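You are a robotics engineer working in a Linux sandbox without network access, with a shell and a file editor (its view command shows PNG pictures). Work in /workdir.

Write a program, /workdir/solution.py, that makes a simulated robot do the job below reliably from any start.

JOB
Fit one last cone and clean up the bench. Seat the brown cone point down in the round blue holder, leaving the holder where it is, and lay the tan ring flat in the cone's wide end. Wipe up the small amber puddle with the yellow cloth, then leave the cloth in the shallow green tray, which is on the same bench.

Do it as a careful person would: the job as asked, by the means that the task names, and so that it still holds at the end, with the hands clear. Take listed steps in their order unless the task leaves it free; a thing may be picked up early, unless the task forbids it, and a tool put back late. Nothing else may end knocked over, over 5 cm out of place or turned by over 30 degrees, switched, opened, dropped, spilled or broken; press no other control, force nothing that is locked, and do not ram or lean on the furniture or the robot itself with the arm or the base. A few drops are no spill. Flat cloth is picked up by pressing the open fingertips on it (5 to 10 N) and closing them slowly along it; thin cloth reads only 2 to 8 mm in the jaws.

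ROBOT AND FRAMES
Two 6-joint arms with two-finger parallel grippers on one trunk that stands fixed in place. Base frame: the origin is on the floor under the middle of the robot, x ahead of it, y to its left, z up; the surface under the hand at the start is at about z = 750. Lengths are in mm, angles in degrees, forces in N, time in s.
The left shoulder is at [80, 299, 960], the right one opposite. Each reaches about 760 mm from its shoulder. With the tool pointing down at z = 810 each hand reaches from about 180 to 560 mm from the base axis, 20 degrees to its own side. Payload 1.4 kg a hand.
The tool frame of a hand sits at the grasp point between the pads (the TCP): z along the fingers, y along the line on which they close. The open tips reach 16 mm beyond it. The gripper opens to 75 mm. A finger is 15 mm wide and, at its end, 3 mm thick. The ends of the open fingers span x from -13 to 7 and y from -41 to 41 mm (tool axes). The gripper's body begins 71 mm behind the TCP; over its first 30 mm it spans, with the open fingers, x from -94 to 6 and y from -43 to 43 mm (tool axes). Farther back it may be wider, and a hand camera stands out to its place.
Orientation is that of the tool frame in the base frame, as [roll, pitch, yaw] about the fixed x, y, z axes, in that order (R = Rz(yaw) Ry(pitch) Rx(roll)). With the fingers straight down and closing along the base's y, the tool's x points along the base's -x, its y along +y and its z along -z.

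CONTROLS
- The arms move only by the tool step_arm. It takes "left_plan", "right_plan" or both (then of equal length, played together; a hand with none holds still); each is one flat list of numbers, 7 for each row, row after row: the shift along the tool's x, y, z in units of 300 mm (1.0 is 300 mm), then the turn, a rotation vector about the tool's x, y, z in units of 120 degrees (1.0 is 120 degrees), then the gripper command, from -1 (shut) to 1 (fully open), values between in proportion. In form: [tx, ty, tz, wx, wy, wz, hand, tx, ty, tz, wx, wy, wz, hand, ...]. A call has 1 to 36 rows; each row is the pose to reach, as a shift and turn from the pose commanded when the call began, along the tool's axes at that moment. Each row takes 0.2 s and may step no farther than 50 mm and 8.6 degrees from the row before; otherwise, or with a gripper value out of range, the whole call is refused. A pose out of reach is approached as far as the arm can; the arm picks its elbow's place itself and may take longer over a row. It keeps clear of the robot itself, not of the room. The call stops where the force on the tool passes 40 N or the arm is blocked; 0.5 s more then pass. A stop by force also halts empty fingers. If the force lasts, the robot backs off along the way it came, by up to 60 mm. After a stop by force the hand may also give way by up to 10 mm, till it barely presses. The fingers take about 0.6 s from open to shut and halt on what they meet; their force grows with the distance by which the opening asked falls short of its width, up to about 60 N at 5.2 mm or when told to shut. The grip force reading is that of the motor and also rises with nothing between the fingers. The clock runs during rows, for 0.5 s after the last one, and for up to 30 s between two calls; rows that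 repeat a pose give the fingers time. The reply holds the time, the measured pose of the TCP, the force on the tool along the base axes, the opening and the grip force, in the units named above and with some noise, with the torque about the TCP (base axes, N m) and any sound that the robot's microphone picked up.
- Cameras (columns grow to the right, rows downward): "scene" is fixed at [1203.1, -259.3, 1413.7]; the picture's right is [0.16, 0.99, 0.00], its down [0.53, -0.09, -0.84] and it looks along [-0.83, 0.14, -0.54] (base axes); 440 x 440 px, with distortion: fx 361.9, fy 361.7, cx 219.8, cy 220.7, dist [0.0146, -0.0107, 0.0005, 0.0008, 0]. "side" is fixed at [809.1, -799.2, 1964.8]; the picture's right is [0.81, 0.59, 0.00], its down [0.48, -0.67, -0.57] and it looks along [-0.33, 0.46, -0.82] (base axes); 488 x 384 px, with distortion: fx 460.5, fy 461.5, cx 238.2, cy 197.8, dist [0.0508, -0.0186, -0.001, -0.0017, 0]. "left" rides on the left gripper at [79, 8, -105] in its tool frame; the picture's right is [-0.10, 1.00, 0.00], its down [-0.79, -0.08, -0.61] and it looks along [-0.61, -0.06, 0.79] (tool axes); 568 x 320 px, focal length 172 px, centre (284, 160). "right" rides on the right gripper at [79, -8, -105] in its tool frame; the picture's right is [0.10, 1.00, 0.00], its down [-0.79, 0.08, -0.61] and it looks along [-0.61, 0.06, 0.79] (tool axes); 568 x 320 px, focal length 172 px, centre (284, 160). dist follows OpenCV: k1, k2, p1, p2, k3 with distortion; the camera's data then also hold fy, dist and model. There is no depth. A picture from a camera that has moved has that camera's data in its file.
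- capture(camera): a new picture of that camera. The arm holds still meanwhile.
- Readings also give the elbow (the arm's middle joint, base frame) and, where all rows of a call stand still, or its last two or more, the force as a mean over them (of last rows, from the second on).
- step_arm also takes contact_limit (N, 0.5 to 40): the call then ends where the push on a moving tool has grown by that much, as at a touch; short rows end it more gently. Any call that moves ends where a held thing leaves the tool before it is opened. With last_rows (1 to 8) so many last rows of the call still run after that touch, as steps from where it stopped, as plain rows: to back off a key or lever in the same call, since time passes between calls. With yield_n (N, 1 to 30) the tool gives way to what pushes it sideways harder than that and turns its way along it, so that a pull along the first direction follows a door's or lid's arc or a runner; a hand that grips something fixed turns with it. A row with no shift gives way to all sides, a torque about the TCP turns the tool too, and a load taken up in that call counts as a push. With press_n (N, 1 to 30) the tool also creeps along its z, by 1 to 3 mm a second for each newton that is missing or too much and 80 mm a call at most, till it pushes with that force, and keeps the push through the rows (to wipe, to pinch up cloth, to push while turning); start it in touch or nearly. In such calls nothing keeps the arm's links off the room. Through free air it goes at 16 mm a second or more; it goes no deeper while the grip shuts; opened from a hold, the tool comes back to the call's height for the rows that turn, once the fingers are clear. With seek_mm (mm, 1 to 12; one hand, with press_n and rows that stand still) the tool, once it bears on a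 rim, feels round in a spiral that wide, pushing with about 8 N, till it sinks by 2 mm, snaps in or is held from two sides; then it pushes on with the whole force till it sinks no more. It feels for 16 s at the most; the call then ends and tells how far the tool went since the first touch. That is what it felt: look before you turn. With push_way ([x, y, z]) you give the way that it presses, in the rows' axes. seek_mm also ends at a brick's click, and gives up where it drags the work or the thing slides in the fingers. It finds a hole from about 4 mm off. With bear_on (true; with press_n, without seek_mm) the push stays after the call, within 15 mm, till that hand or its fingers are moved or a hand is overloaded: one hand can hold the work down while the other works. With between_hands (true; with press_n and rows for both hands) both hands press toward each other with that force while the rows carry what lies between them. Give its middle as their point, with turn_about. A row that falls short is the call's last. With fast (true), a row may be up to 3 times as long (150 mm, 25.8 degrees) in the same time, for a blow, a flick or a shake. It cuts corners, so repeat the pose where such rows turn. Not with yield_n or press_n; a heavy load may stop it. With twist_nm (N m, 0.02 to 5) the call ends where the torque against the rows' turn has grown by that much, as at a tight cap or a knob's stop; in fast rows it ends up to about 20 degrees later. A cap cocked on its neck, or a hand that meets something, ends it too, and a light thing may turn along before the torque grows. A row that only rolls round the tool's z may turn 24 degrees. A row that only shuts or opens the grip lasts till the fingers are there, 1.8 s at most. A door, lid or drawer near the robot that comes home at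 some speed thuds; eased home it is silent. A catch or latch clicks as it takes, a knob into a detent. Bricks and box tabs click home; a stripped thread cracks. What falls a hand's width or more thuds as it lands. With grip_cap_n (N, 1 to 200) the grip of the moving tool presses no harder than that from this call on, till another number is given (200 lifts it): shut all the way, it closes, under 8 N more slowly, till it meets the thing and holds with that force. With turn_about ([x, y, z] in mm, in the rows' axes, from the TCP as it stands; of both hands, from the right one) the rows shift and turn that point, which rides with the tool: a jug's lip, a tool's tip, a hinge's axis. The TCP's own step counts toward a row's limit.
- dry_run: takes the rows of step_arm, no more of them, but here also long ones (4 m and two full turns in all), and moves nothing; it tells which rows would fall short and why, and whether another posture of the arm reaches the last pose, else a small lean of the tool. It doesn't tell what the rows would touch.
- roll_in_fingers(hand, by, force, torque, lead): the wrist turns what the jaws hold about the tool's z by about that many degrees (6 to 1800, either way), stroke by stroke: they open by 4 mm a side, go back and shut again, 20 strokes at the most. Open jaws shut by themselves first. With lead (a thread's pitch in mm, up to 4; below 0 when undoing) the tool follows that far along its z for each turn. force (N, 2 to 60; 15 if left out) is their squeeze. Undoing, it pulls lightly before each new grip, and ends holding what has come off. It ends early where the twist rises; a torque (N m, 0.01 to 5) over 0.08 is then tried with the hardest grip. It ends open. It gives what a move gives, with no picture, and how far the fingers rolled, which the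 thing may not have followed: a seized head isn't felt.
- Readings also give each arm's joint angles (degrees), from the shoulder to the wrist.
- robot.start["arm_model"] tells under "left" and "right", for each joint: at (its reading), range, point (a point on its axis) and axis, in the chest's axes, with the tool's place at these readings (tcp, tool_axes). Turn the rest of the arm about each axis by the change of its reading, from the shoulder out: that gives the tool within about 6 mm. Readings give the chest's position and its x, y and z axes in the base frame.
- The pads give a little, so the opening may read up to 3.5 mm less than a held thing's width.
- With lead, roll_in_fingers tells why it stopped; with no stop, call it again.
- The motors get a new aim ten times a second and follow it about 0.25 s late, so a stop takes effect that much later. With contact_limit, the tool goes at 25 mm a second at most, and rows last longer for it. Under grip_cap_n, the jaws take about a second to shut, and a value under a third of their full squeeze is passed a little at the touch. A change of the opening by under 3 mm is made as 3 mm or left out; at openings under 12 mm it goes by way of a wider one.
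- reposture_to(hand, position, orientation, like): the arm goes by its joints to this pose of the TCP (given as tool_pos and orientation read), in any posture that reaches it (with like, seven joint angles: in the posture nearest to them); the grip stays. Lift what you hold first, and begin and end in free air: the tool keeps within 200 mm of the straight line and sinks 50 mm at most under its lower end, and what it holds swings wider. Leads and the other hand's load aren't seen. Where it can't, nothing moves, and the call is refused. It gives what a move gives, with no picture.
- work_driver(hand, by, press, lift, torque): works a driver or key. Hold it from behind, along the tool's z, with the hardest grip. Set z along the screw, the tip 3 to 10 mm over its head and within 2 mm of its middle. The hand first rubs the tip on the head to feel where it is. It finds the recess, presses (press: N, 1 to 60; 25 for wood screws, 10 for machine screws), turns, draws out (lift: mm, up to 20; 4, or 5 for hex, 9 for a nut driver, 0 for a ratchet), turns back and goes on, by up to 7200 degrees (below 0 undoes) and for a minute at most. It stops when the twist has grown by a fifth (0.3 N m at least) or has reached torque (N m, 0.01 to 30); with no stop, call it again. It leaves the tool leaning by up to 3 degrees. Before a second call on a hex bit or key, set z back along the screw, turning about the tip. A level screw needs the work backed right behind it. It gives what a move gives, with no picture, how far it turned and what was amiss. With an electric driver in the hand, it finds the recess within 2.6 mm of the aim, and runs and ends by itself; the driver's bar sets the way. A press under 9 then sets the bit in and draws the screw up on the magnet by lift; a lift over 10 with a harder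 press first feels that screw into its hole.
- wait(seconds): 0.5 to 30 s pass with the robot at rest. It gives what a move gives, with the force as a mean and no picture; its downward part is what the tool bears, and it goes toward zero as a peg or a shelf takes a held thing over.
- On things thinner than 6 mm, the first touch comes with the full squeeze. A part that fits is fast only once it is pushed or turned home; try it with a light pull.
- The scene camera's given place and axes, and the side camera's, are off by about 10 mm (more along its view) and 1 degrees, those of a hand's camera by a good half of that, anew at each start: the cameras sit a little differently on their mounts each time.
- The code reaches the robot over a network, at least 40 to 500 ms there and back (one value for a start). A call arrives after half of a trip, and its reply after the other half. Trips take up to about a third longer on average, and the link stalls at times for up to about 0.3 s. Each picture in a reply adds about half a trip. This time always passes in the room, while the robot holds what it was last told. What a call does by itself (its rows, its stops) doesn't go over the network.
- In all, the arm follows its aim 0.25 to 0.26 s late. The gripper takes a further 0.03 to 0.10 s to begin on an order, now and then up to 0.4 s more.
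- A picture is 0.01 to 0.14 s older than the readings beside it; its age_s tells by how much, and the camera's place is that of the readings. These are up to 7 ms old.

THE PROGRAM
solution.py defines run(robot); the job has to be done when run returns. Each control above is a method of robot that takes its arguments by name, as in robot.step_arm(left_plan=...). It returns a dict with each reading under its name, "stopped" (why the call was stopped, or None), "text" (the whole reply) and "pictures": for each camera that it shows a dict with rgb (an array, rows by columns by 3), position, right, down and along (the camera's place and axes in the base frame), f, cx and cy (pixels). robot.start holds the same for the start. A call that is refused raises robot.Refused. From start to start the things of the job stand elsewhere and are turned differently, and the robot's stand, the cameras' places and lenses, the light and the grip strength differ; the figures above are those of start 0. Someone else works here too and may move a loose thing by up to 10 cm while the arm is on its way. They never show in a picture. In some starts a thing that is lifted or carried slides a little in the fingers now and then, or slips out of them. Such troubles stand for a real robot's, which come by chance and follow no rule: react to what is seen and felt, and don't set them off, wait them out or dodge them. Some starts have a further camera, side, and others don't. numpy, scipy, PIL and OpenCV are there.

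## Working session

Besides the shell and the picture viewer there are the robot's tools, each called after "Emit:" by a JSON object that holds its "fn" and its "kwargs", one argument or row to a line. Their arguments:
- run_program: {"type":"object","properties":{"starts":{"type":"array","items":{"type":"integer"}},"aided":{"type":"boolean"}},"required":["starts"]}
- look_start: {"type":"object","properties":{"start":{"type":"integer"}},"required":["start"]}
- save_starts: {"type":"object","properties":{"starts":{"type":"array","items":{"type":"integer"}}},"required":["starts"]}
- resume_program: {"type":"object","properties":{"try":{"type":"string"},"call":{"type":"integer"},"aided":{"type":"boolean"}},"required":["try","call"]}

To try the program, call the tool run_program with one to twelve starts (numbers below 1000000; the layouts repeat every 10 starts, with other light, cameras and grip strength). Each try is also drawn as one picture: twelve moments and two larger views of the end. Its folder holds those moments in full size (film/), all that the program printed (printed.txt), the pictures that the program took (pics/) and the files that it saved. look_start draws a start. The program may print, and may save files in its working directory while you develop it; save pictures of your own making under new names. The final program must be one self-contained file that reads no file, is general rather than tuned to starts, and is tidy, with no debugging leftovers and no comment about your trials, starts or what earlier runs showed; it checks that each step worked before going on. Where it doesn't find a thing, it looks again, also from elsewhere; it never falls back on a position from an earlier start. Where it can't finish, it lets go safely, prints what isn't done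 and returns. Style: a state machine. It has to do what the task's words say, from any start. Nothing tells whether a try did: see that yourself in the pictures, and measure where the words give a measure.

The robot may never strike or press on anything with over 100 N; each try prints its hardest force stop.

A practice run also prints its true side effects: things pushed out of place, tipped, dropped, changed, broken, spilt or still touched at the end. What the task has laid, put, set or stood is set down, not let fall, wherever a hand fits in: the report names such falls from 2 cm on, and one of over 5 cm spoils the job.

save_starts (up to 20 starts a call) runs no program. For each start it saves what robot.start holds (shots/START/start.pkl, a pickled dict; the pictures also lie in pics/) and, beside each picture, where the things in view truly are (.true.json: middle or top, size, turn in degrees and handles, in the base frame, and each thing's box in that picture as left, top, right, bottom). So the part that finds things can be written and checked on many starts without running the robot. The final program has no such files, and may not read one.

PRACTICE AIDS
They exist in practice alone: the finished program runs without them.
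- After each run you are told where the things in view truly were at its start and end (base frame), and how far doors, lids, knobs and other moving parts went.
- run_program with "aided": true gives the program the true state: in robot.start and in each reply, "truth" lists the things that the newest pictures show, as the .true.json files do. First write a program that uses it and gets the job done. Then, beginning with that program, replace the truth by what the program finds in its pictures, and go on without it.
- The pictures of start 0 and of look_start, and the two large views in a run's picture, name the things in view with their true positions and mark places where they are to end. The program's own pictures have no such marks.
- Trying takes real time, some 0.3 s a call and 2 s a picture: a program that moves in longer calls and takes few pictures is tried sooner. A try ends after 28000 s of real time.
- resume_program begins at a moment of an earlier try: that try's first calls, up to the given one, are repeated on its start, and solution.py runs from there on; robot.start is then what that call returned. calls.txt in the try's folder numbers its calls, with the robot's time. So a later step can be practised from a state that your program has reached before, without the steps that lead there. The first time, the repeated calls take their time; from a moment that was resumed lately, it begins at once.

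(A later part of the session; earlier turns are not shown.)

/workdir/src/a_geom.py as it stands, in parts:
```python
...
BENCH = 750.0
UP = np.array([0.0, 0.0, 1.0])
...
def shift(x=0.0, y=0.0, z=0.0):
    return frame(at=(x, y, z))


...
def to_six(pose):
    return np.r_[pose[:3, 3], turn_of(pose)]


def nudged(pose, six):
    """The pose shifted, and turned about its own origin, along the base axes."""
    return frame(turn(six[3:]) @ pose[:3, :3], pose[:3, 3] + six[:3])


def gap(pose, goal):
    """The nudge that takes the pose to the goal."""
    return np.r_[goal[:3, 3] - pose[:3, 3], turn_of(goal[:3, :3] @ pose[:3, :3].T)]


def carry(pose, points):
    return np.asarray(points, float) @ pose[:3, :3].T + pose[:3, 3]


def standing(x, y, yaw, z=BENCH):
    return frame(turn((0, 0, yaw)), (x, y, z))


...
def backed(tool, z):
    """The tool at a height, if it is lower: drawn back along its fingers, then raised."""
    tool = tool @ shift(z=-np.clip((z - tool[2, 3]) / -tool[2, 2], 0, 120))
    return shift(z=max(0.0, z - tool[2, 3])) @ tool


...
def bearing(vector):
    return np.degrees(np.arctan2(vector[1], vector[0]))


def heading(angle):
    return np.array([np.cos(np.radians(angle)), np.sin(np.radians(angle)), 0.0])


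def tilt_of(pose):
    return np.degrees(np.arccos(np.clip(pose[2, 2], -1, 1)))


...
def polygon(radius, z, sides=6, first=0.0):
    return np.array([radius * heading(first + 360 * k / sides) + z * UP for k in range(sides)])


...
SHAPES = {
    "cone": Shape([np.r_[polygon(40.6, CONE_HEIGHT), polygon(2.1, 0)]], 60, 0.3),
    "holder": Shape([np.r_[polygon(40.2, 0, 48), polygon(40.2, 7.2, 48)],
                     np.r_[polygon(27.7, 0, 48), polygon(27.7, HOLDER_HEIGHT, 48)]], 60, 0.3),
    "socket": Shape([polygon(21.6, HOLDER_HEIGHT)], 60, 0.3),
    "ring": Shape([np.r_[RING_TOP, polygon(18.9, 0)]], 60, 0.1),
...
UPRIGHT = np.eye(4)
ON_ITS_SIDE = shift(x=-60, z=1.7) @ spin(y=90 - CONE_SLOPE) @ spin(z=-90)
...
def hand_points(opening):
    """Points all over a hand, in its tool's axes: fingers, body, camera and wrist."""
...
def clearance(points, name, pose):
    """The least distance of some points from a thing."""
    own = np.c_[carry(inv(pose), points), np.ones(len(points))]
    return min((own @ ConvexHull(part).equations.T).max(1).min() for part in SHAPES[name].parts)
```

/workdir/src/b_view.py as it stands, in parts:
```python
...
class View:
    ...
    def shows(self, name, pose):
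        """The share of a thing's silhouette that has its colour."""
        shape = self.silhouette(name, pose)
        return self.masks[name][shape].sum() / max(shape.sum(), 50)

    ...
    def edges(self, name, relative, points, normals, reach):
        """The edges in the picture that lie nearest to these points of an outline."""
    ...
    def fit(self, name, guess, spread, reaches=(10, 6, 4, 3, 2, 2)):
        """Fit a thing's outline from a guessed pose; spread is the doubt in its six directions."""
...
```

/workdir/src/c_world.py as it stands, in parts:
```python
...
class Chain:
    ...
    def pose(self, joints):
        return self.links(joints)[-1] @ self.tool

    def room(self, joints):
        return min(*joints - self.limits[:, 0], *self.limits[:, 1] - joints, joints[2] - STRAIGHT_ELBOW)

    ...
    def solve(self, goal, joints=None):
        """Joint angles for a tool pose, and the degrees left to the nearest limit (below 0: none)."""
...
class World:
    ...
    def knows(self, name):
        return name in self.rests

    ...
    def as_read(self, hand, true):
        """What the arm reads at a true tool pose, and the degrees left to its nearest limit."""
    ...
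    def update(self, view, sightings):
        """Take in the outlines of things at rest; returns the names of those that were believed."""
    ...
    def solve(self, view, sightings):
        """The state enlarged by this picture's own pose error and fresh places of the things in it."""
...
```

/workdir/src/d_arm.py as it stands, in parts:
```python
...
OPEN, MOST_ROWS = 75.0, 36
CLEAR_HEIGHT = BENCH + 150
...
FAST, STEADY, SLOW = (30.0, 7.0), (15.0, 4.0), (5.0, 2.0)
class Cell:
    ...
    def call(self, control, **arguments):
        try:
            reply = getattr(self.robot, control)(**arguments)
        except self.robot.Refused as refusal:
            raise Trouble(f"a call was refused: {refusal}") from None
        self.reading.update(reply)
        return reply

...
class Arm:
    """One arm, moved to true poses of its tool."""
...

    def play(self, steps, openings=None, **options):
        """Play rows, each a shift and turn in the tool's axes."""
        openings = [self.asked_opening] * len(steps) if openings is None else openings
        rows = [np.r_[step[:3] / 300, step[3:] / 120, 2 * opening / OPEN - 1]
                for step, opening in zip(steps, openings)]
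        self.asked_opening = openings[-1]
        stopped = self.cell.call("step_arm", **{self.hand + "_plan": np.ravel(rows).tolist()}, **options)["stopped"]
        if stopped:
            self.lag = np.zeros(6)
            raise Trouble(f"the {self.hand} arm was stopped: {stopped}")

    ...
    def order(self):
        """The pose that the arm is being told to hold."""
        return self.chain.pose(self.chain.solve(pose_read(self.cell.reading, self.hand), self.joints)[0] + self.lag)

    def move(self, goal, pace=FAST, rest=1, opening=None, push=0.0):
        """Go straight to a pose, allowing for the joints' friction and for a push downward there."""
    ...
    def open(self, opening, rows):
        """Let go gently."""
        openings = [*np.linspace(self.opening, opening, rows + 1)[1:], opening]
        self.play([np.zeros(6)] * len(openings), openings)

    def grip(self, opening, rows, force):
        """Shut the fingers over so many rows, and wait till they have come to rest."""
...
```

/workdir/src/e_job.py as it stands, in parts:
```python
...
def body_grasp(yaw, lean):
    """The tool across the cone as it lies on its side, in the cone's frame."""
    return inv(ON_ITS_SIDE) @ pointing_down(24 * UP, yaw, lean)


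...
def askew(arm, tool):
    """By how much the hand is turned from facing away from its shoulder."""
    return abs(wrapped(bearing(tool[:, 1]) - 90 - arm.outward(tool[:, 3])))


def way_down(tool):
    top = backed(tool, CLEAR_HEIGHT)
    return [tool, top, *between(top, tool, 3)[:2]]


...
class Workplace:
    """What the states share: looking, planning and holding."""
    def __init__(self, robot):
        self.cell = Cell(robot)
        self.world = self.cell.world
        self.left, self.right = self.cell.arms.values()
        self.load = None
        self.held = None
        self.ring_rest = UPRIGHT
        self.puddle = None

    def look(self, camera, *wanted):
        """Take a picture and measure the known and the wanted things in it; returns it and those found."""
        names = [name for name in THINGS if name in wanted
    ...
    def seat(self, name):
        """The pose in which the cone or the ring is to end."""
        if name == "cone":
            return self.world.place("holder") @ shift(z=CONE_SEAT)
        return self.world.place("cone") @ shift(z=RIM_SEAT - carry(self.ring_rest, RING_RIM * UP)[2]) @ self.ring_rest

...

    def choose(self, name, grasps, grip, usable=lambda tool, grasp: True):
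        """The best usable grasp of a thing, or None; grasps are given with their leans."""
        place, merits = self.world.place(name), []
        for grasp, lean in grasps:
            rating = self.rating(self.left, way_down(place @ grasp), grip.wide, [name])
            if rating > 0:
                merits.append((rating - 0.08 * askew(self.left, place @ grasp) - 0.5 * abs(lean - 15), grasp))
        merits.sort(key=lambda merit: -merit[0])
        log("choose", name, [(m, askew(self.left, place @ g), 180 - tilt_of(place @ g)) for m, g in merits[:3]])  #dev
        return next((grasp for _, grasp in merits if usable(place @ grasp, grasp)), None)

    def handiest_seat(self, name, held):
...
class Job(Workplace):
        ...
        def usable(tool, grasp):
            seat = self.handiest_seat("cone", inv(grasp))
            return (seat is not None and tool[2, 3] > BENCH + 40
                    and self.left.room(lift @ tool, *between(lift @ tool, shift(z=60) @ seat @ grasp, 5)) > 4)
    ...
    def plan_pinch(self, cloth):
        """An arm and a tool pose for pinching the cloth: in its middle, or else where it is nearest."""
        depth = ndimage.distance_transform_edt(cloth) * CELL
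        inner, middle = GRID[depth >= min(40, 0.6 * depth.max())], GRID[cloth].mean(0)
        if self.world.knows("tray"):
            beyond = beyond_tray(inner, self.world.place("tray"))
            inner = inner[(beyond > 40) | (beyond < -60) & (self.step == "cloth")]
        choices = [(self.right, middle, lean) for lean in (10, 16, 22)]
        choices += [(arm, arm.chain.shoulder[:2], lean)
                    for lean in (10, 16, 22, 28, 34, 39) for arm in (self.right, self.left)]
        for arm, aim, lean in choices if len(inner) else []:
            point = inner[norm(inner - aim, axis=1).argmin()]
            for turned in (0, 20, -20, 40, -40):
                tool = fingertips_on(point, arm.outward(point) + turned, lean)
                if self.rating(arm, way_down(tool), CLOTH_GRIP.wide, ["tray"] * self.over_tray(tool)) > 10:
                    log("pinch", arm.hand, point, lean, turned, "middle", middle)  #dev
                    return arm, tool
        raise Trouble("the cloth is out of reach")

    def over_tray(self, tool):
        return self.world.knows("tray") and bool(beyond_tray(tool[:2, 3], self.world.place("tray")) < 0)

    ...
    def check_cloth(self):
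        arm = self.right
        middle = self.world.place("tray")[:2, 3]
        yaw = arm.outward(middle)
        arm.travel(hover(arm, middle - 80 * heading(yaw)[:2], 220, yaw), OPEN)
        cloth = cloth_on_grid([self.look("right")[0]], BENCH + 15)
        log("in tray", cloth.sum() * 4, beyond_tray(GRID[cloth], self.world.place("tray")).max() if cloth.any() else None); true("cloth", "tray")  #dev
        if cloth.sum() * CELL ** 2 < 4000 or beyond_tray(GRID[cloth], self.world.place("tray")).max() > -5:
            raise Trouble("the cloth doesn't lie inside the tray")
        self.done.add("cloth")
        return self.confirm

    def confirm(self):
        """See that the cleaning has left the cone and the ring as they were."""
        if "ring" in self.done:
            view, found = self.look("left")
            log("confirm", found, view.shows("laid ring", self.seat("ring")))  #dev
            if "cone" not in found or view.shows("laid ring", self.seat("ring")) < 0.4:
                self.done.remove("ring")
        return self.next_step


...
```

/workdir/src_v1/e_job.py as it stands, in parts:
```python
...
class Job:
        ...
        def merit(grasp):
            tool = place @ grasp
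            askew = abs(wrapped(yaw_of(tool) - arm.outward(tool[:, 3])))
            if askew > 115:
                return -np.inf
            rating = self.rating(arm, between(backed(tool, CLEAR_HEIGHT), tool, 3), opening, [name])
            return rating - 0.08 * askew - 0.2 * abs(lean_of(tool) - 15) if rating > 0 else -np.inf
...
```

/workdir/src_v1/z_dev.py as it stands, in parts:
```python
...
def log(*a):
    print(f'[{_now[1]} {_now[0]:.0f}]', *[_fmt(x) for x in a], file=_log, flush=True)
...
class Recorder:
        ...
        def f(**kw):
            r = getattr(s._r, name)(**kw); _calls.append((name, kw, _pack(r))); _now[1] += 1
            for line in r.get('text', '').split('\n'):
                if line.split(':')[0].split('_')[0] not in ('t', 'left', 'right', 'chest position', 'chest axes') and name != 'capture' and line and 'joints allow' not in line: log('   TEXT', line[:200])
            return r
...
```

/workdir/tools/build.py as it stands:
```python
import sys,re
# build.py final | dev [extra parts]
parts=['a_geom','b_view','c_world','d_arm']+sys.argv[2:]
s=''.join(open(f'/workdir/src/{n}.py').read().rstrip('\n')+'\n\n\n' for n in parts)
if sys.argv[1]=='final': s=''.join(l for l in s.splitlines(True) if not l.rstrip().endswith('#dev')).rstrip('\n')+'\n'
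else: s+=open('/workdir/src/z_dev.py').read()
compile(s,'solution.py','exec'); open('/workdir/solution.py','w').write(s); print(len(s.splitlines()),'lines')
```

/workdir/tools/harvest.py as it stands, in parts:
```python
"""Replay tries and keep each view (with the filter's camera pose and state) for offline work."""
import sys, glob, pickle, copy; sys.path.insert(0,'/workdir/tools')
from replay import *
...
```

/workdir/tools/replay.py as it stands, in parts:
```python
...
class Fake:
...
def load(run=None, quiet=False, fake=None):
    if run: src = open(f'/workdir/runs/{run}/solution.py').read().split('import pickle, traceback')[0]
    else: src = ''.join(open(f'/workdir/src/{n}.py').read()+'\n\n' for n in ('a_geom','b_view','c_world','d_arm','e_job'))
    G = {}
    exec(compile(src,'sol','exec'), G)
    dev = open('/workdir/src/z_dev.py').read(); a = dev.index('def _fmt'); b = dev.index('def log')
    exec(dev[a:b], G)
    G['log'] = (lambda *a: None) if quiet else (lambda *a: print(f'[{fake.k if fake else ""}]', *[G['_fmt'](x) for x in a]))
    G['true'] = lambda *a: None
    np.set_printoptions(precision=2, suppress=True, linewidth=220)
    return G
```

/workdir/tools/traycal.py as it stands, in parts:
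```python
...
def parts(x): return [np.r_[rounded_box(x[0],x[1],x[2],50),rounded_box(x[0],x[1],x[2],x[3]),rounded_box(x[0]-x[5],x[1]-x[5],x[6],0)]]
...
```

```bash
cd /workdir && cat > tools/ed.py <<'EOF'
def sub(path,a,b):
    path='/workdir/src/'+path+'.py'; s=open(path).read(); assert s.count(a)==1,(path,s.count(a),a); open(path,'w').write(s.replace(a,b))
EOF
python3 - <<'EOF'
import sys; sys.path.insert(0,'/workdir/tools')
from ed import sub
sub('d_arm','''    def play(self, steps, openings=None, **options):
        """Play rows, each a shift and turn in the tool's axes."""
        openings = [self.asked_opening] * len(steps) if openings is None else openings
        rows = [np.r_[step[:3] / 300, step[3:] / 120, 2 * opening / OPEN - 1]
                for step, opening in zip(steps, openings)]
        self.asked_opening = openings[-1]
        stopped = self.cell.call("step_arm", **{self.hand + "_plan": np.ravel(rows).tolist()}, **options)["stopped"]
''','''    def plan(self, steps, openings):
        """The argument for a call with these rows, each a shift and turn in the tool's axes."""
        rows = [np.r_[step[:3] / 300, step[3:] / 120, 2 * opening / OPEN - 1]
                for step, opening in zip(steps, openings)]
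        return {self.hand + "_plan": np.ravel(rows).tolist()}

    def keeps_clear(self, *goals):
        """Whether the arm could pass through some poses with a little room to the robot's own body."""
        start = inv(self.order())
        steps = [to_six(start @ self.cell.world.as_read(self.hand, shift(x=-10) @ goal)[0]) for goal in goals]
        text = self.cell.call("dry_run", **self.plan(steps, [self.asked_opening] * len(steps)))["text"]
        return "fall short" not in text

    def play(self, steps, openings=None, **options):
        openings = [self.asked_opening] * len(steps) if openings is None else openings
        self.asked_opening = openings[-1]
        stopped = self.cell.call("step_arm", **self.plan(steps, openings), **options)["stopped"]
''')
sub('e_job','''        self.puddle = None

    def look(''','''        self.puddle = None
        self.tried = []

    def look(''')
sub('e_job','''        """The best usable grasp of a thing, or None; grasps are given with their leans."""
        place, merits = self.world.place(name), []
        for grasp, lean in grasps:
            rating = self.rating(self.left, way_down(place @ grasp), grip.wide, [name])
            if rating > 0:
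                merits.append((rating - 0.08 * askew(self.left, place @ grasp) - 0.5 * abs(lean - 15), grasp))
        merits.sort(key=lambda merit: -merit[0])
        log("choose", name, [(m, askew(self.left, place @ g), 180 - tilt_of(place @ g)) for m, g in merits[:3]])  #dev
        return next((grasp for _, grasp in merits if usable(place @ grasp, grasp)), None)
''','''        """The best usable grasp of a thing, or None.  Grasps come with their leans; untried ones are favoured."""
        arm, place, merits = self.left, self.world.place(name), []
        for grasp, lean in grasps:
            tool = place @ grasp
            rating = self.rating(arm, way_down(tool), grip.wide, [name])
            tries = sum(norm(gap(tool, other)) < 8 for other in self.tried)
            if rating > 0:
                merits.append((rating - 0.08 * askew(arm, tool) - 0.5 * abs(lean - 15) - 6 * tries, tool, grasp))
        merits.sort(key=lambda merit: -merit[0])
        log("choose", name, [(m, askew(arm, t), 180 - tilt_of(t)) for m, t, _ in merits[:3]])  #dev
        for _, tool, grasp in merits:
            if usable(tool, grasp) and arm.keeps_clear(backed(tool, CLEAR_HEIGHT), tool):
                self.tried.append(tool)
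                return grasp
        return None
''')
sub('e_job','''    def choose(self, name, grasps, grip, usable=lambda tool, grasp: True):''','''    def choose(self, name, grasps, grip, usable):''')
sub('e_job','''                if self.rating(arm, way_down(tool), CLOTH_GRIP.wide, ["tray"] * self.over_tray(tool)) > 10:
''','''                if (self.rating(arm, way_down(tool), CLOTH_GRIP.wide, ["tray"] * self.over_tray(tool)) > 10
                        and (arm is self.left or arm.keeps_clear(backed(tool, CLEAR_HEIGHT), tool))):
''')
sub('e_job','''        self.done.add("cloth")
        return self.confirm

    def confirm(self):
        """See that the cleaning has left the cone and the ring as they were."""
        if "ring" in self.done:
            view, found = self.look("left")
            log("confirm", found, view.shows("laid ring", self.seat("ring")))  #dev
            if "cone" not in found or view.shows("laid ring", self.seat("ring")) < 0.4:
                self.done.remove("ring")
        return self.next_step
''','''        self.done.add("cloth")
        return self.confirm if "ring" in self.done else self.next_step

    def confirm(self):
        """See that the cleaning has left the cone and the ring as they were."""
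        self.step = "ring"
        self.done.remove("ring")
        return self.check_ring
''')
EOF
python3 - <<'EOF'
import sys; sys.path.insert(0,'/workdir/tools')
from replay import *
import os; os.chdir('/tmp')
F=Fake('017_start120',33); G=load('017_start120',True,F)
job=G['Job'](F); st=job.begin
V=[]
old=G['Cell'].view
def view(s,*a,**k):
    v=old(s,*a,**k); V.append((v,s.world.place('cone') if s.world.knows('cone') else None)); return v
G['Cell'].view=view
try:
    while True: st=st()
except Done: pass
v,c=V[-1]; s=G['sight'](v,'cone',job.world.rests['cone'],c)
print(c[:3,3],s.fit.pose[:3,3],s.fit.match,s.fit.seen,len(s.fit.edges.points))
im=cv2.resize((255*np.clip(v.rgb*.7,0,1)**.7).astype(np.uint8)[...,::-1],None,fx=1.5,fy=1.5,interpolation=cv2.INTER_CUBIC)
for q in s.fit.edges.pixels: cv2.circle(im,tuple(np.int32(q*1.5).tolist()),1,(0,0,255),-1)
cv2.imwrite('/workdir/view/a.png',im)
EOF
```

```text
[453.53 293.03 754.5 ] [410.83 311.92 753.55] 0.9607689372645418 0.38617828015452854 54
```

View /workdir/view/a.png

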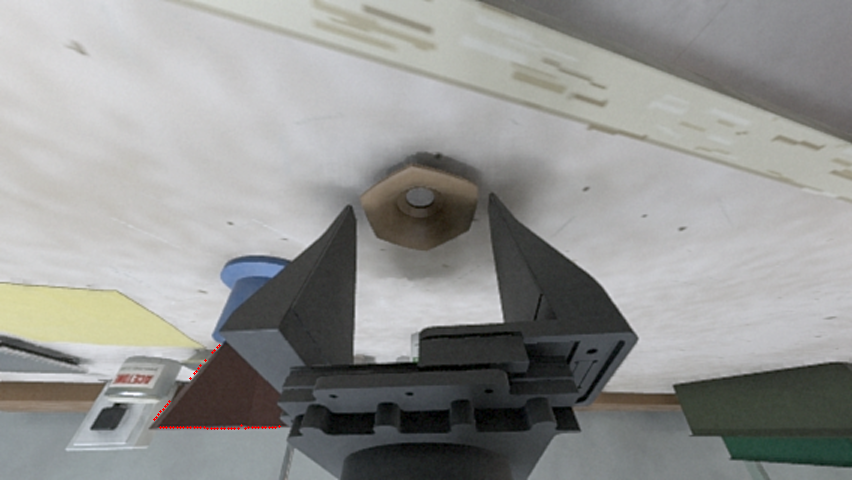

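```bash
cd /workdir && cat > src/f_fault.py <<'EOF'
import os, inspect as _insp
_START = int(os.getcwd().split('start')[-1].split('_')[0]); _CODE = _START // 1000
_rng = np.random.default_rng(_START); _fired = set()
def _once(key):
    if key in _fired: return False
    _fired.add(key); log("FAULT", _CODE, key); return True
def _drop(job):
    arm, grip = job.load.arm, job.load.grip
    arm.play([np.zeros(6)] * 5, [min(75, arm.opening + 22)] * 5)
    arm.play([np.zeros(6)] * 5, [grip.asked] * 5)
def _callers(): return [f.function for f in _insp.stack()[2:5]]
_bring = Workplace.bring
def bring(self, goal, pace=STEADY, rest=1):
    who, name, arm = _callers(), self.load.name, self.load.arm
    part = {(1, 'take_cone'): 1.0, (4, 'take_ring'): 1.0, (6, 'drag_cloth'): 0.5, (7, 'wipe'): 0.9}.get((_CODE, who[0]))
    if who[0] == 'line_up': part = {(2, 'cone'): 0.55, (3, 'cone'): 1.0, (5, 'ring'): 1.0, (15, 'ring'): 0.6}.get((_CODE, name))
    if who[0] == 'stow_cloth' and _CODE == 8: part = _rng.uniform(0.2, 0.7)
    if part and _once('drop'):
        arm.move(nudged(arm.pose, gap(arm.pose, goal) * part), pace, rest); _drop(self)
    return _bring(self, goal, pace, rest)
Workplace.bring = bring
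def _displace(job, name):
    if _CODE == 9 and job.world.knows(name) and _once(name):
        d = _rng.uniform(30, 100) * heading(_rng.uniform(0, 360)); d[2] = _rng.uniform(-20, 20)
        job.world.x[job.world.slot[name]] += d; log("displaced", name, d)
def _wrap(state, name):
    old = getattr(Job, state)
    def new(self):
        _displace(self, name); return old(self)
    new.__name__ = state; setattr(Job, state, new)
for _s, _n in (('take_cone', 'cone'), ('seat_cone', 'holder'), ('take_ring', 'ring'), ('stow_cloth', 'tray')): _wrap(_s, _n)
_line_up = Workplace.line_up
def line_up(self, base, height):
    seat = _line_up(self, base, height); name = self.load.name; sign = _rng.choice([-1, 1])
    about = lambda six, z: nudged(seat @ shift(z=z), np.array(six, float)) @ shift(z=-z)
    if name == 'ring' and _CODE == 10 and _once('yaw'): return about([0, 0, 0, 0, 0, sign * _rng.uniform(15, 30)], 14)
    if name == 'ring' and _CODE == 11 and _once('tilt'):
        six = np.r_[_rng.uniform(5, 12) * heading(_rng.uniform(0, 360)) + 3 * UP, _rng.uniform(8, 20) * heading(_rng.uniform(0, 360))]
        log("error", six); return about(six, 14)
    if name == 'cone' and _CODE == 12 and _once('yaw'): return about([0, 0, 0, 0, 0, sign * _rng.uniform(15, 30)], 0)
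    if name == 'cone' and _CODE == 13 and _once('tilt'):
        six = np.r_[_rng.uniform(2, 5) * heading(_rng.uniform(0, 360)), _rng.uniform(5, 12) * heading(_rng.uniform(0, 360))]
        log("error", six); return about(six, 90)
    return seat
Workplace.line_up = line_up
if _CODE in (1, 2, 3, 4, 5, 10, 11, 12, 13, 15):
    _init = Job.__init__
    def __init__(self, robot): _init(self, robot); self.done |= {"puddle", "cloth"} | ({"ring"} if _CODE in (12, 13) else set())
    Job.__init__ = __init__
    if _CODE in (1, 2, 3, 12, 13): Job.take_ring = Job.find_ring = Job.withdraw
if _CODE in (6, 7, 8):
    _init = Job.__init__
    def __init__(self, robot): _init(self, robot); self.failures["cone"] = TRIES; self.step = "puddle"
    Job.__init__ = __init__
EOF
python3 tools/build.py dev e_job f_fault
```

```text
1735 lines
```

Emit:
{"fn": "run_program", "kwargs": {
  "starts": [1000,1004,2001,2006,3002,4004,4008,5003,15005],
  "aided": true
}}

```text
start 1000: the program ran to its end; ended at 101 s after 57 calls; force stops 0; side effects: none; picture: runs/019_start1000/film.png
truly, at the start (base frame, mm): brown cone middle [334.0, 251.0, 799.0], turned -32.0 degrees; blue cone holder top [450.0, 290.0, 755.0], turned -90.0 degrees; tan ring middle [324.0, 383.0, 758.0], turned 141.0 degrees; yellow wiping cloth middle [608.0, 50.0, 751.0], its own corners [[503.0, 148.0, 751.0], [507.0, -49.0, 751.0], [706.0, -45.0, 751.0], [701.0, 152.0, 752.0]], 100% lying open; green packing tray middle [404.0, -357.0, 775.0], turned 60.0 degrees; cone holder middle [450.0, 290.0, 776.0], turned -90.0 degrees; glue bottle middle [570.0, 450.0, 804.0], turned -80.0 degrees
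truly, at the end (base frame, mm): brown cone middle [450.0, 289.0, 804.0], turned -89.0 degrees; blue cone holder top [450.0, 289.0, 755.0], turned -89.0 degrees; tan ring middle [323.0, 385.0, 758.0], turned 137.0 degrees; yellow wiping cloth middle [608.0, 50.0, 751.0], its own corners [[503.0, 148.0, 751.0], [507.0, -49.0, 751.0], [706.0, -45.0, 751.0], [701.0, 152.0, 752.0]], 100% lying open; green packing tray middle [404.0, -357.0, 775.0], turned 60.0 degrees; cone holder middle [450.0, 289.0, 776.0], turned -89.0 degrees; glue bottle middle [570.0, 450.0, 804.0], turned -80.0 degrees
take_cone: the cone slipped out
Not done: the ring is not lying in the cone

start 1004: the program ran to its end; ended at 55 s after 23 calls; force stops 0; side effects: none; picture: runs/019_start1004/film.png
truly, at the start (base frame, mm): brown cone middle [329.0, 122.0, 799.0], turned 6.0 degrees; blue cone holder top [450.0, 190.0, 755.0], turned -90.0 degrees; tan ring middle [335.0, 227.0, 758.0], turned -113.0 degrees; yellow wiping cloth middle [608.0, -50.0, 751.0], its own corners [[503.0, 48.0, 751.0], [507.0, -149.0, 751.0], [706.0, -145.0, 751.0], [701.0, 52.0, 752.0]], 100% lying open; green packing tray middle [385.0, -405.0, 775.0], turned 84.0 degrees; cone holder middle [450.0, 190.0, 776.0], turned -90.0 degrees; glue bottle middle [570.0, 350.0, 804.0], turned -80.0 degrees
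truly, at the end (base frame, mm): brown cone middle [289.0, 60.0, 768.0], turned 179.0 degrees; blue cone holder top [450.0, 190.0, 755.0], turned -90.0 degrees; tan ring middle [335.0, 227.0, 758.0], turned -113.0 degrees; yellow wiping cloth middle [608.0, -50.0, 751.0], its own corners [[503.0, 48.0, 751.0], [507.0, -149.0, 751.0], [706.0, -145.0, 751.0], [701.0, 52.0, 752.0]], 100% lying open; green packing tray middle [385.0, -405.0, 775.0], turned 84.0 degrees; cone holder middle [450.0, 190.0, 776.0], turned -90.0 degrees; glue bottle middle [570.0, 350.0, 804.0], turned -80.0 degrees
take_cone: the cone slipped out
turn_cone: there is no room to turn the cone
turn_cone: there is no room to turn the cone
turn_cone: there is no room to turn the cone
turn_cone: there is no room to turn the cone
turn_cone: there is no room to turn the cone
turn_cone: there is no room to turn the cone
turn_cone: there is no room to turn the cone
Not done: the cone is not seated in the holder; the ring is not lying in the cone

start 2001: the program ran to its end; ended at 54 s after 26 calls; force stops 0; side effects: none; picture: runs/019_start2001/film.png
truly, at the start (base frame, mm): brown cone middle [351.0, 191.0, 799.0], turned 154.0 degrees; blue cone holder top [500.0, 240.0, 755.0], turned -90.0 degrees; tan ring middle [448.0, 342.0, 758.0], turned -174.0 degrees; yellow wiping cloth middle [658.0, 0.0, 751.0], its own corners [[553.0, 98.0, 751.0], [557.0, -99.0, 751.0], [756.0, -95.0, 751.0], [751.0, 102.0, 752.0]], 100% lying open; green packing tray middle [413.0, -237.0, 775.0], turned 0.0 degrees; cone holder middle [500.0, 240.0, 776.0], turned -90.0 degrees; glue bottle middle [620.0, 400.0, 804.0], turned -80.0 degrees
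truly, at the end (base frame, mm): brown cone middle [463.0, 176.0, 768.0], turned 69.0 degrees; blue cone holder top [500.0, 240.0, 755.0], turned -90.0 degrees; tan ring middle [449.0, 354.0, 758.0], turned 166.0 degrees; yellow wiping cloth middle [658.0, 0.0, 751.0], its own corners [[553.0, 98.0, 751.0], [557.0, -99.0, 751.0], [756.0, -95.0, 751.0], [751.0, 102.0, 752.0]], 100% lying open; green packing tray middle [413.0, -237.0, 775.0], turned 0.0 degrees; cone holder middle [500.0, 240.0, 776.0], turned -90.0 degrees; glue bottle middle [620.0, 400.0, 804.0], turned -80.0 degrees
seat_cone: the cone slipped out
turn_cone: there is no room to turn the cone
turn_cone: there is no room to turn the cone
turn_cone: there is no room to turn the cone
turn_cone: there is no room to turn the cone
turn_cone: there is no room to turn the cone
turn_cone: there is no room to turn the cone
turn_cone: there is no room to turn the cone
Not done: the cone is not seated in the holder; the ring is not lying in the cone

start 2006: the program ran to its end; ended at 73 s after 41 calls; force stops 0; side effects: none; picture: runs/019_start2006/film.png
truly, at the start (base frame, mm): brown cone middle [334.0, 109.0, 799.0], turned -73.0 degrees; blue cone holder top [450.0, 190.0, 755.0], turned -90.0 degrees; tan ring middle [392.0, 303.0, 758.0], turned 39.0 degrees; yellow wiping cloth middle [608.0, -50.0, 751.0], its own corners [[503.0, 48.0, 751.0], [507.0, -149.0, 751.0], [706.0, -145.0, 751.0], [701.0, 52.0, 752.0]], 100% lying open; green packing tray middle [383.0, -397.0, 775.0], turned 6.0 degrees; cone holder middle [450.0, 190.0, 776.0], turned -90.0 degrees; glue bottle middle [570.0, 350.0, 804.0], turned -80.0 degrees
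truly, at the end (base frame, mm): brown cone middle [450.0, 189.0, 804.0], turned -29.0 degrees; blue cone holder top [450.0, 189.0, 755.0], turned -89.0 degrees; tan ring middle [392.0, 303.0, 758.0], turned 39.0 degrees; yellow wiping cloth middle [608.0, -50.0, 751.0], its own corners [[503.0, 48.0, 751.0], [507.0, -149.0, 751.0], [706.0, -145.0, 751.0], [701.0, 52.0, 752.0]], 100% lying open; green packing tray middle [383.0, -397.0, 775.0], turned 6.0 degrees; cone holder middle [450.0, 189.0, 776.0], turned -89.0 degrees; glue bottle middle [570.0, 350.0, 804.0], turned -80.0 degrees
seat_cone: the cone slipped out
Not done: the ring is not lying in the cone

start 3002: the program ran to its end; ended at 35 s after 21 calls; force stops 0; side effects: none; picture: runs/019_start3002/film.png
truly, at the start (base frame, mm): brown cone middle [354.0, 215.0, 799.0], turned 0.0 degrees; blue cone holder top [450.0, 290.0, 755.0], turned -90.0 degrees; tan ring middle [354.0, 403.0, 758.0], turned 1.0 degrees; yellow wiping cloth middle [608.0, 50.0, 751.0], its own corners [[503.0, 148.0, 751.0], [507.0, -49.0, 751.0], [706.0, -45.0, 751.0], [701.0, 152.0, 752.0]], 100% lying open; green packing tray middle [406.0, -289.0, 775.0], turned 99.0 degrees; cone holder middle [450.0, 290.0, 776.0], turned -90.0 degrees; glue bottle middle [570.0, 450.0, 804.0], turned -80.0 degrees
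truly, at the end (base frame, mm): brown cone middle [450.0, 290.0, 804.0], turned -30.0 degrees; blue cone holder top [450.0, 290.0, 755.0], turned -90.0 degrees; tan ring middle [354.0, 403.0, 758.0], turned 1.0 degrees; yellow wiping cloth middle [608.0, 50.0, 751.0], its own corners [[503.0, 148.0, 751.0], [507.0, -49.0, 751.0], [706.0, -45.0, 751.0], [701.0, 152.0, 752.0]], 100% lying open; green packing tray middle [406.0, -289.0, 775.0], turned 99.0 degrees; cone holder middle [450.0, 290.0, 776.0], turned -90.0 degrees; glue bottle middle [570.0, 450.0, 804.0], turned -80.0 degrees
seat_cone: the cone slipped out
Not done: the ring is not lying in the cone

start 4004: the program ran to its end; ended at 117 s after 68 calls; force stops 0; side effects: none; picture: runs/019_start4004/film.png
truly, at the start (base frame, mm): brown cone middle [329.0, 122.0, 799.0], turned 6.0 degrees; blue cone holder top [450.0, 190.0, 755.0], turned -90.0 degrees; tan ring middle [335.0, 227.0, 758.0], turned -113.0 degrees; yellow wiping cloth middle [608.0, -50.0, 751.0], its own corners [[503.0, 48.0, 751.0], [507.0, -149.0, 751.0], [706.0, -145.0, 751.0], [701.0, 52.0, 752.0]], 100% lying open; green packing tray middle [385.0, -405.0, 775.0], turned 84.0 degrees; cone holder middle [450.0, 190.0, 776.0], turned -90.0 degrees; glue bottle middle [570.0, 350.0, 804.0], turned -80.0 degrees
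truly, at the end (base frame, mm): brown cone middle [451.0, 190.0, 804.0], turned 30.0 degrees; blue cone holder top [451.0, 190.0, 755.0], turned -90.0 degrees; tan ring middle [450.0, 190.0, 845.0], turned -150.0 degrees; yellow wiping cloth middle [608.0, -50.0, 751.0], its own corners [[503.0, 48.0, 751.0], [507.0, -149.0, 751.0], [706.0, -145.0, 751.0], [701.0, 52.0, 752.0]], 100% lying open; green packing tray middle [385.0, -405.0, 775.0], turned 84.0 degrees; cone holder middle [451.0, 190.0, 776.0], turned -90.0 degrees; glue bottle middle [570.0, 350.0, 804.0], turned -80.0 degrees
take_ring: the ring slipped out
The job is done.

start 4008: the program ran to its end; ended at 99 s after 67 calls; force stops 0; side effects: none; picture: runs/019_start4008/film.png
truly, at the start (base frame, mm): brown cone middle [360.0, 190.0, 799.0], turned -90.0 degrees; blue cone holder top [500.0, 290.0, 755.0], turned -90.0 degrees; tan ring middle [413.0, 417.0, 758.0], turned 49.0 degrees; yellow wiping cloth middle [658.0, 50.0, 751.0], its own corners [[553.0, 148.0, 751.0], [557.0, -49.0, 751.0], [756.0, -45.0, 751.0], [751.0, 152.0, 752.0]], 100% lying open; green packing tray middle [433.0, -268.0, 775.0], turned 120.0 degrees; cone holder middle [500.0, 290.0, 776.0], turned -90.0 degrees; glue bottle middle [620.0, 450.0, 804.0], turned -80.0 degrees
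truly, at the end (base frame, mm): brown cone middle [500.0, 289.0, 804.0], turned -89.0 degrees; blue cone holder top [500.0, 289.0, 755.0], turned -89.0 degrees; tan ring middle [500.0, 289.0, 846.0], turned -29.0 degrees; yellow wiping cloth middle [658.0, 50.0, 751.0], its own corners [[553.0, 148.0, 751.0], [557.0, -49.0, 751.0], [756.0, -45.0, 751.0], [751.0, 152.0, 752.0]], 100% lying open; green packing tray middle [433.0, -268.0, 775.0], turned 120.0 degrees; cone holder middle [500.0, 289.0, 776.0], turned -89.0 degrees; glue bottle middle [620.0, 450.0, 804.0], turned -80.0 degrees
take_ring: the ring slipped out
The job is done.

start 5003: the program ran to its end; ended at 70 s after 41 calls; force stops 0; side effects: none; picture: runs/019_start5003/film.png
truly, at the start (base frame, mm): brown cone middle [260.0, 190.0, 799.0], turned -90.0 degrees; blue cone holder top [400.0, 290.0, 755.0], turned -90.0 degrees; tan ring middle [300.0, 379.0, 758.0], turned 39.0 degrees; yellow wiping cloth middle [558.0, 50.0, 751.0], its own corners [[453.0, 148.0, 751.0], [457.0, -49.0, 751.0], [656.0, -45.0, 751.0], [651.0, 152.0, 752.0]], 100% lying open; green packing tray middle [372.0, -301.0, 775.0], turned 29.0 degrees; cone holder middle [400.0, 290.0, 776.0], turned -90.0 degrees; glue bottle middle [520.0, 450.0, 804.0], turned -80.0 degrees; bench scale tare button middle [614.0, -205.0, 769.0], slid to -0.0 (shut 0.0, open 2.0); glue bottle cap middle [660.0, 455.0, 845.0], turned -100.0 degrees
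truly, at the end (base frame, mm): brown cone middle [401.0, 290.0, 804.0], turned -89.0 degrees; blue cone holder top [401.0, 290.0, 755.0], turned -89.0 degrees; tan ring middle [401.0, 290.0, 845.0], turned -29.0 degrees; yellow wiping cloth middle [558.0, 50.0, 751.0], its own corners [[453.0, 148.0, 751.0], [457.0, -49.0, 751.0], [656.0, -45.0, 751.0], [651.0, 152.0, 752.0]], 100% lying open; green packing tray middle [372.0, -301.0, 775.0], turned 29.0 degrees; cone holder middle [401.0, 290.0, 776.0], turned -89.0 degrees; glue bottle middle [520.0, 450.0, 804.0], turned -80.0 degrees; bench scale tare button middle [614.0, -205.0, 769.0], slid to -0.0 (shut 0.0, open 2.0); glue bottle cap middle [660.0, 455.0, 845.0], turned -100.0 degrees
truly, parts that move: bench scale tare button slides from 0 (shut) to 2 (open) mm: -0 at the start, -0 to -0 on the way, -0 at the end
lay_ring: the ring slipped out
The job is done.

start 15005: the program ran to its end; ended at 74 s after 48 calls; force stops 0; side effects: dish ring was dropped, not set down; picture: runs/019_start15005/film.png
truly, at the start (base frame, mm): brown cone middle [379.0, 177.0, 799.0], turned -106.0 degrees; blue cone holder top [500.0, 190.0, 755.0], turned -90.0 degrees; tan ring middle [430.0, 336.0, 758.0], turned -57.0 degrees; yellow wiping cloth middle [658.0, -50.0, 751.0], its own corners [[553.0, 48.0, 751.0], [557.0, -149.0, 751.0], [756.0, -145.0, 751.0], [751.0, 52.0, 752.0]], 100% lying open; green packing tray middle [468.0, -343.0, 775.0], turned 11.0 degrees; cone holder middle [500.0, 190.0, 776.0], turned -90.0 degrees; glue bottle middle [620.0, 350.0, 804.0], turned -80.0 degrees
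truly, at the end (base frame, mm): brown cone middle [500.0, 190.0, 804.0], turned -90.0 degrees; blue cone holder top [500.0, 190.0, 755.0], turned -90.0 degrees; tan ring middle [464.0, 250.0, 758.0], turned -83.0 degrees; yellow wiping cloth middle [658.0, -50.0, 751.0], its own corners [[553.0, 48.0, 751.0], [557.0, -149.0, 751.0], [756.0, -145.0, 751.0], [751.0, 52.0, 752.0]], 100% lying open; green packing tray middle [468.0, -343.0, 775.0], turned 11.0 degrees; cone holder middle [500.0, 190.0, 776.0], turned -90.0 degrees; glue bottle middle [620.0, 350.0, 804.0], turned -80.0 degrees
lay_ring: the ring slipped out
take_ring: there is no room to take the ring
take_ring: there is no room to take the ring
take_ring: there is no room to take the ring
take_ring: there is no room to take the ring
take_ring: there is no room to take the ring
take_ring: there is no room to take the ring
take_ring: there is no room to take the ring
Not done: the ring is not lying in the cone
```

```bash
cd /workdir && cat > tools/plan.py <<'EOF'
"""Offline planning tests on a nominal robot."""
import sys; sys.path.insert(0,'/workdir/tools')
from replay import *
LAY=[((334,251),(450,290),(324,383)),((351,191),(500,240),(448,342)),((354,215),(450,290),(354,403)),((260,190),(400,290),(300,379)),((329,122),(450,190),(335,227)),
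     ((379,177),(500,190),(430,336)),((334,109),(450,190),(392,303)),((331,116),(450,190),(355,244)),((360,190),(500,290),(413,417)),((340,226),(450,290),(328,368))]
class Got(Exception): pass
F=Fake('017_start124',0); G=load(None,True,F); globals().update({k:v for k,v in G.items() if not k.startswith('__')})
def keeps_clear(arm,*goals):
    for g in goals:
        j=arm.chain.solve(shift(x=-10)@g)[0]
        if j[2]>151-1.6*max(0,abs(j[0])-38)*(j[0]*(1 if arm.hand=='left' else -1)>0): return False
    return True
Arm.keeps_clear=keeps_clear
def fetch(self,name,grasp,grip,stops): raise Got(grasp)
Workplace.fetch=fetch; Job.park=lambda *a:None
def make(**things):
    job=Job(F)
    for n,(x,y,yaw,rest) in things.items(): job.world.x[job.world.slot[n]]=(x,y,yaw); job.world.rests[n]=rest
    job.puddle=np.array(things['holder'][:2])+(-59.,-187.)
    return job
def attempt(job,state):
    st=getattr(job,state)
    try:
        while True: name=st.__name__; st=st()
    except Got as g: return name
    except Trouble as t: return 'NO'
EOF
cat > /tmp/t4.py <<'EOF'
import sys; sys.path.insert(0,'/workdir/tools')
from plan import *
import collections,time
rng=np.random.default_rng(int(sys.argv[2])); C=collections.Counter(); bad=[]
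for k in range(60):
    c,h,r=map(np.array,LAY[k%10]); mode=sys.argv[1]
    if mode=='cone':
        while True:
            p=c+(h-c)*rng.uniform(0,.85)+rng.uniform(40,75)*heading(rng.uniform(0,360))[:2]; yaw=rng.uniform(0,360)
            pts=carry(standing(*p,yaw)@ON_ITS_SIDE,np.concatenate([polygon(40.6*t,99*t) for t in np.linspace(0,1,9)]))
            if clearance(pts,'holder',standing(*h,30))>0 and clearance(pts,'ring',standing(*r,0))>0 and p[0]>235: break
        job=make(holder=(*h,30,UPRIGHT),cone=(*p,yaw,ON_ITS_SIDE),ring=(*r,0,UPRIGHT)); res=attempt(job,'take_cone')
    elif mode=='ring':
        while True:
            p=r+(h-r)*rng.uniform(0,1)+rng.uniform(0,80)*heading(rng.uniform(0,360))[:2]; yaw=rng.uniform(0,60)
            if norm(p-h)>62 and p[0]>235: break
        job=make(holder=(*h,30,UPRIGHT),cone=(*h,30,shift(z=CONE_SEAT)),ring=(*p,yaw,UPRIGHT)); res=attempt(job,'take_ring')
    C[res]+=1
    if res=='NO': bad.append(f"({p[0]:.0f},{p[1]:.0f} y{yaw:.0f} d{norm(p-h):.0f} b{bearing(p-h):.0f})")
print(mode,dict(C),' '.join(bad))
EOF
export OMP_NUM_THREADS=1; time (python3 /tmp/t4.py cone 1 & python3 /tmp/t4.py ring 1; wait)
```

```text
ring {'take_ring': 41, 'NO': 19} (239,357 y7 d174 b157) (372,193 y16 d78 b178) (471,371 y29 d83 b76) (469,302 y25 d70 b117) (306,298 y8 d94 b175) (402,332 y24 d64 b139) (375,223 y56 d81 b156) (448,228 y22 d64 b144) (407,251 y30 d75 b125) (395,236 y17 d71 b140) (487,356 y54 d67 b101) (430,359 y27 d72 b106) (494,331 y13 d92 b94) (390,271 y17 d63 b-162) (377,282 y2 d74 b-174) (458,263 y37 d84 b120) (409,236 y55 d62 b132) (447,255 y1 d65 b92) (426,365 y10 d79 b108)
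cone {'turn_cone': 24, 'take_cone': 20, 'NO': 16} (300,258 y353 d105 b-163) (400,262 y29 d103 b167) (320,237 y9 d96 b-146) (432,97 y319 d95 b-101) (365,209 y277 d87 b168) (356,181 y303 d94 b-175) (349,285 y339 d102 b-177) (337,320 y48 d116 b165) (473,232 y8 d63 b-68) (344,185 y35 d106 b-177) (406,146 y12 d104 b-155) (349,210 y8 d103 b169) (369,214 y165 d82 b-112) (395,130 y1 d81 b-132) (390,149 y17 d118 b-159) (422,121 y299 d74 b-112)
real	1m4.856s
user	1m30.159s
sys	0m0.252s
```

```bash
cd /workdir && cat > /tmp/t5.py <<'EOF'
import sys; sys.path.insert(0,'/workdir/tools')
from plan import *
def why(job,name,tool,wide):
    arm=job.left; tools=way_down(tool); hand=hand_points(wide); pts=np.concatenate([carry(t,hand) for t in tools])
    return f"b{pts[np.tile(hand[:,2]<-20,len(tools)),2].min()-BENCH+10:.0f}"+''.join(f" {n[0]}{clearance(pts,n,job.world.place(n)):.0f}" for n in job.world.rests if n!=name)+f" room{arm.room(*tools):.0f} kc{int(arm.keeps_clear(tool,tools[1]))} el{arm.chain.solve(tool)[0][2]:.0f}"
for L,p in ((3,(300,258,353)),(1,(400,262,29)),(4,(356,181,303)),(8,(473,232,8)),(5,(406,146,12)),(4,(289,60,179+90)),(1,(463,176,69+90))):
    c,h,r=LAY[L]; job=make(holder=(*h,30,UPRIGHT),cone=(*p,ON_ITS_SIDE),ring=(*r,0,UPRIGHT))
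    print(p,h,r)
    for yaw in (0,180): print('   ',yaw,' | '.join(f"{lean}: "+why(job,'cone',job.world.place('cone')@body_grasp(yaw,lean),75) for lean in (-10,5,25)))
print(carry(ON_ITS_SIDE,SHAPES['cone'].parts[0]).round())
EOF
python3 /tmp/t5.py; grep -h "survey.*cone\*" runs/019_start1004/log.txt | tail -1;  grep -h "survey.*cone\*" runs/019_start2001/log.txt | tail -1; grep choose runs/019_start1004/log.txt runs/019_start2001/log.txt | cut -c1-150 | head -8
```

```text
(300, 258, 353) (400, 290) (300, 379)
    0 -10: b55 h-3 r22 room20 kc1 el120 | 5: b63 h19 r23 room35 kc1 el135 | 25: b58 h35 r22 room19 kc0 el156
    180 -10: b55 h45 r21 room-188 kc0 el165 | 5: b63 h45 r18 room-189 kc0 el150 | 25: b58 h12 r20 room-190 kc1 el130
(400, 262, 29) (500, 240) (448, 342)
    0 -10: b55 h-5 r9 room12 kc1 el93 | 5: b63 h6 r16 room31 kc1 el110 | 25: b58 h20 r19 room46 kc1 el129
    180 -10: b55 h31 r20 room-57 kc1 el133 | 5: b63 h30 r20 room-72 kc1 el121 | 25: b58 h19 r22 room-96 kc1 el101
(356, 181, 303) (450, 190) (335, 227)
    0 -10: b55 h-5 r11 room15 kc1 el101 | 5: b63 h4 r13 room33 kc1 el116 | 25: b58 h8 r11 room40 kc1 el135
    180 -10: b55 h13 r9 room-55 kc1 el139 | 5: b63 h12 r8 room-72 kc1 el127 | 25: b58 h4 r8 room-97 kc1 el108
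(473, 232, 8) (500, 290) (413, 417)
    0 -10: b55 h-23 r51 room-28 kc1 el56 | 5: b63 h-20 r51 room23 kc1 el83 | 25: b58 h-12 r49 room54 kc1 el110
    180 -10: b55 h-1 r49 room-244 kc1 el126 | 5: b63 h-2 r51 room-239 kc1 el108 | 25: b58 h-7 r49 room-230 kc1 el79
(406, 146, 12) (500, 190) (430, 336)
    0 -10: b55 h-3 r44 room5 kc1 el80 | 5: b63 h20 r44 room28 kc1 el98 | 25: b58 h36 r48 room49 kc1 el119
    180 -10: b55 h51 r49 room-57 kc1 el124 | 5: b63 h51 r49 room-71 kc1 el110 | 25: b58 h10 r45 room-94 kc1 el88
(289, 60, 269) (450, 190) (335, 227)
    0 -10: b55 h114 r64 room15 kc1 el99 | 5: b63 h98 r57 room31 kc1 el113 | 25: b58 h93 r48 room45 kc1 el130
    180 -10: b55 h72 r35 room-23 kc1 el133 | 5: b63 h77 r44 room-42 kc1 el123 | 25: b58 h93 r53 room-72 kc1 el105
(463, 176, 159) (500, 240) (448, 342)
    0 -10: b55 h-5 r30 room-171 kc1 el121 | 5: b63 h-5 r40 room-173 kc1 el103 | 25: b58 h-5 r40 room-177 kc1 el71
    180 -10: b55 h-5 r41 room-43 kc1 el52 | 5: b63 h-5 r39 room22 kc1 el82 | 25: b58 h-5 r37 room56 kc1 el110
[[ 34. -41.  34.]
 [ 45. -20.   1.]
 [ 45.  20.   1.]
 [ 34.  41.  34.]
 [ 22.  20.  67.]
 [ 22. -20.  67.]
 [-60.  -2.   2.]
 [-59.  -1.  -0.]
 [-59.   1.  -0.]
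 [-60.   2.   2.]
 [-61.   1.   3.]
 [-61.  -1.   3.]]
[22 32] survey left holder:0.95/0.92[457.8 188.8 148.1] cone*:0.97/0.87[296.3 53.7 -64.5]
[25 37] survey left holder:0.97/0.94[495.4 238.9 90.4] cone*:0.98/0.88[469.9 170.2 -20.8]
runs/019_start1004/log.txt:[1 4] choose cone ((18.68 16.54 24.03) (17.94 25.71 24.03) (17.18 35.21 24.03))
runs/019_start1004/log.txt:[16 32] choose cone ()
runs/019_start1004/log.txt:[16 32] choose cone ((18.6 17.48 15) (13.6 17.48 5) (13.6 17.48 25))
runs/019_start1004/log.txt:[17 32] choose cone ()
runs/019_start1004/log.txt:[17 32] choose cone ((18.58 17.72 15) (13.58 17.72 5) (13.58 17.72 25))
runs/019_start1004/log.txt:[18 32] choose cone ()
runs/019_start1004/log.txt:[18 32] choose cone ((18.56 17.96 15) (13.56 17.96 25) (13.38 17.96 5))
runs/019_start1004/log.txt:[19 32] choose cone ()
```

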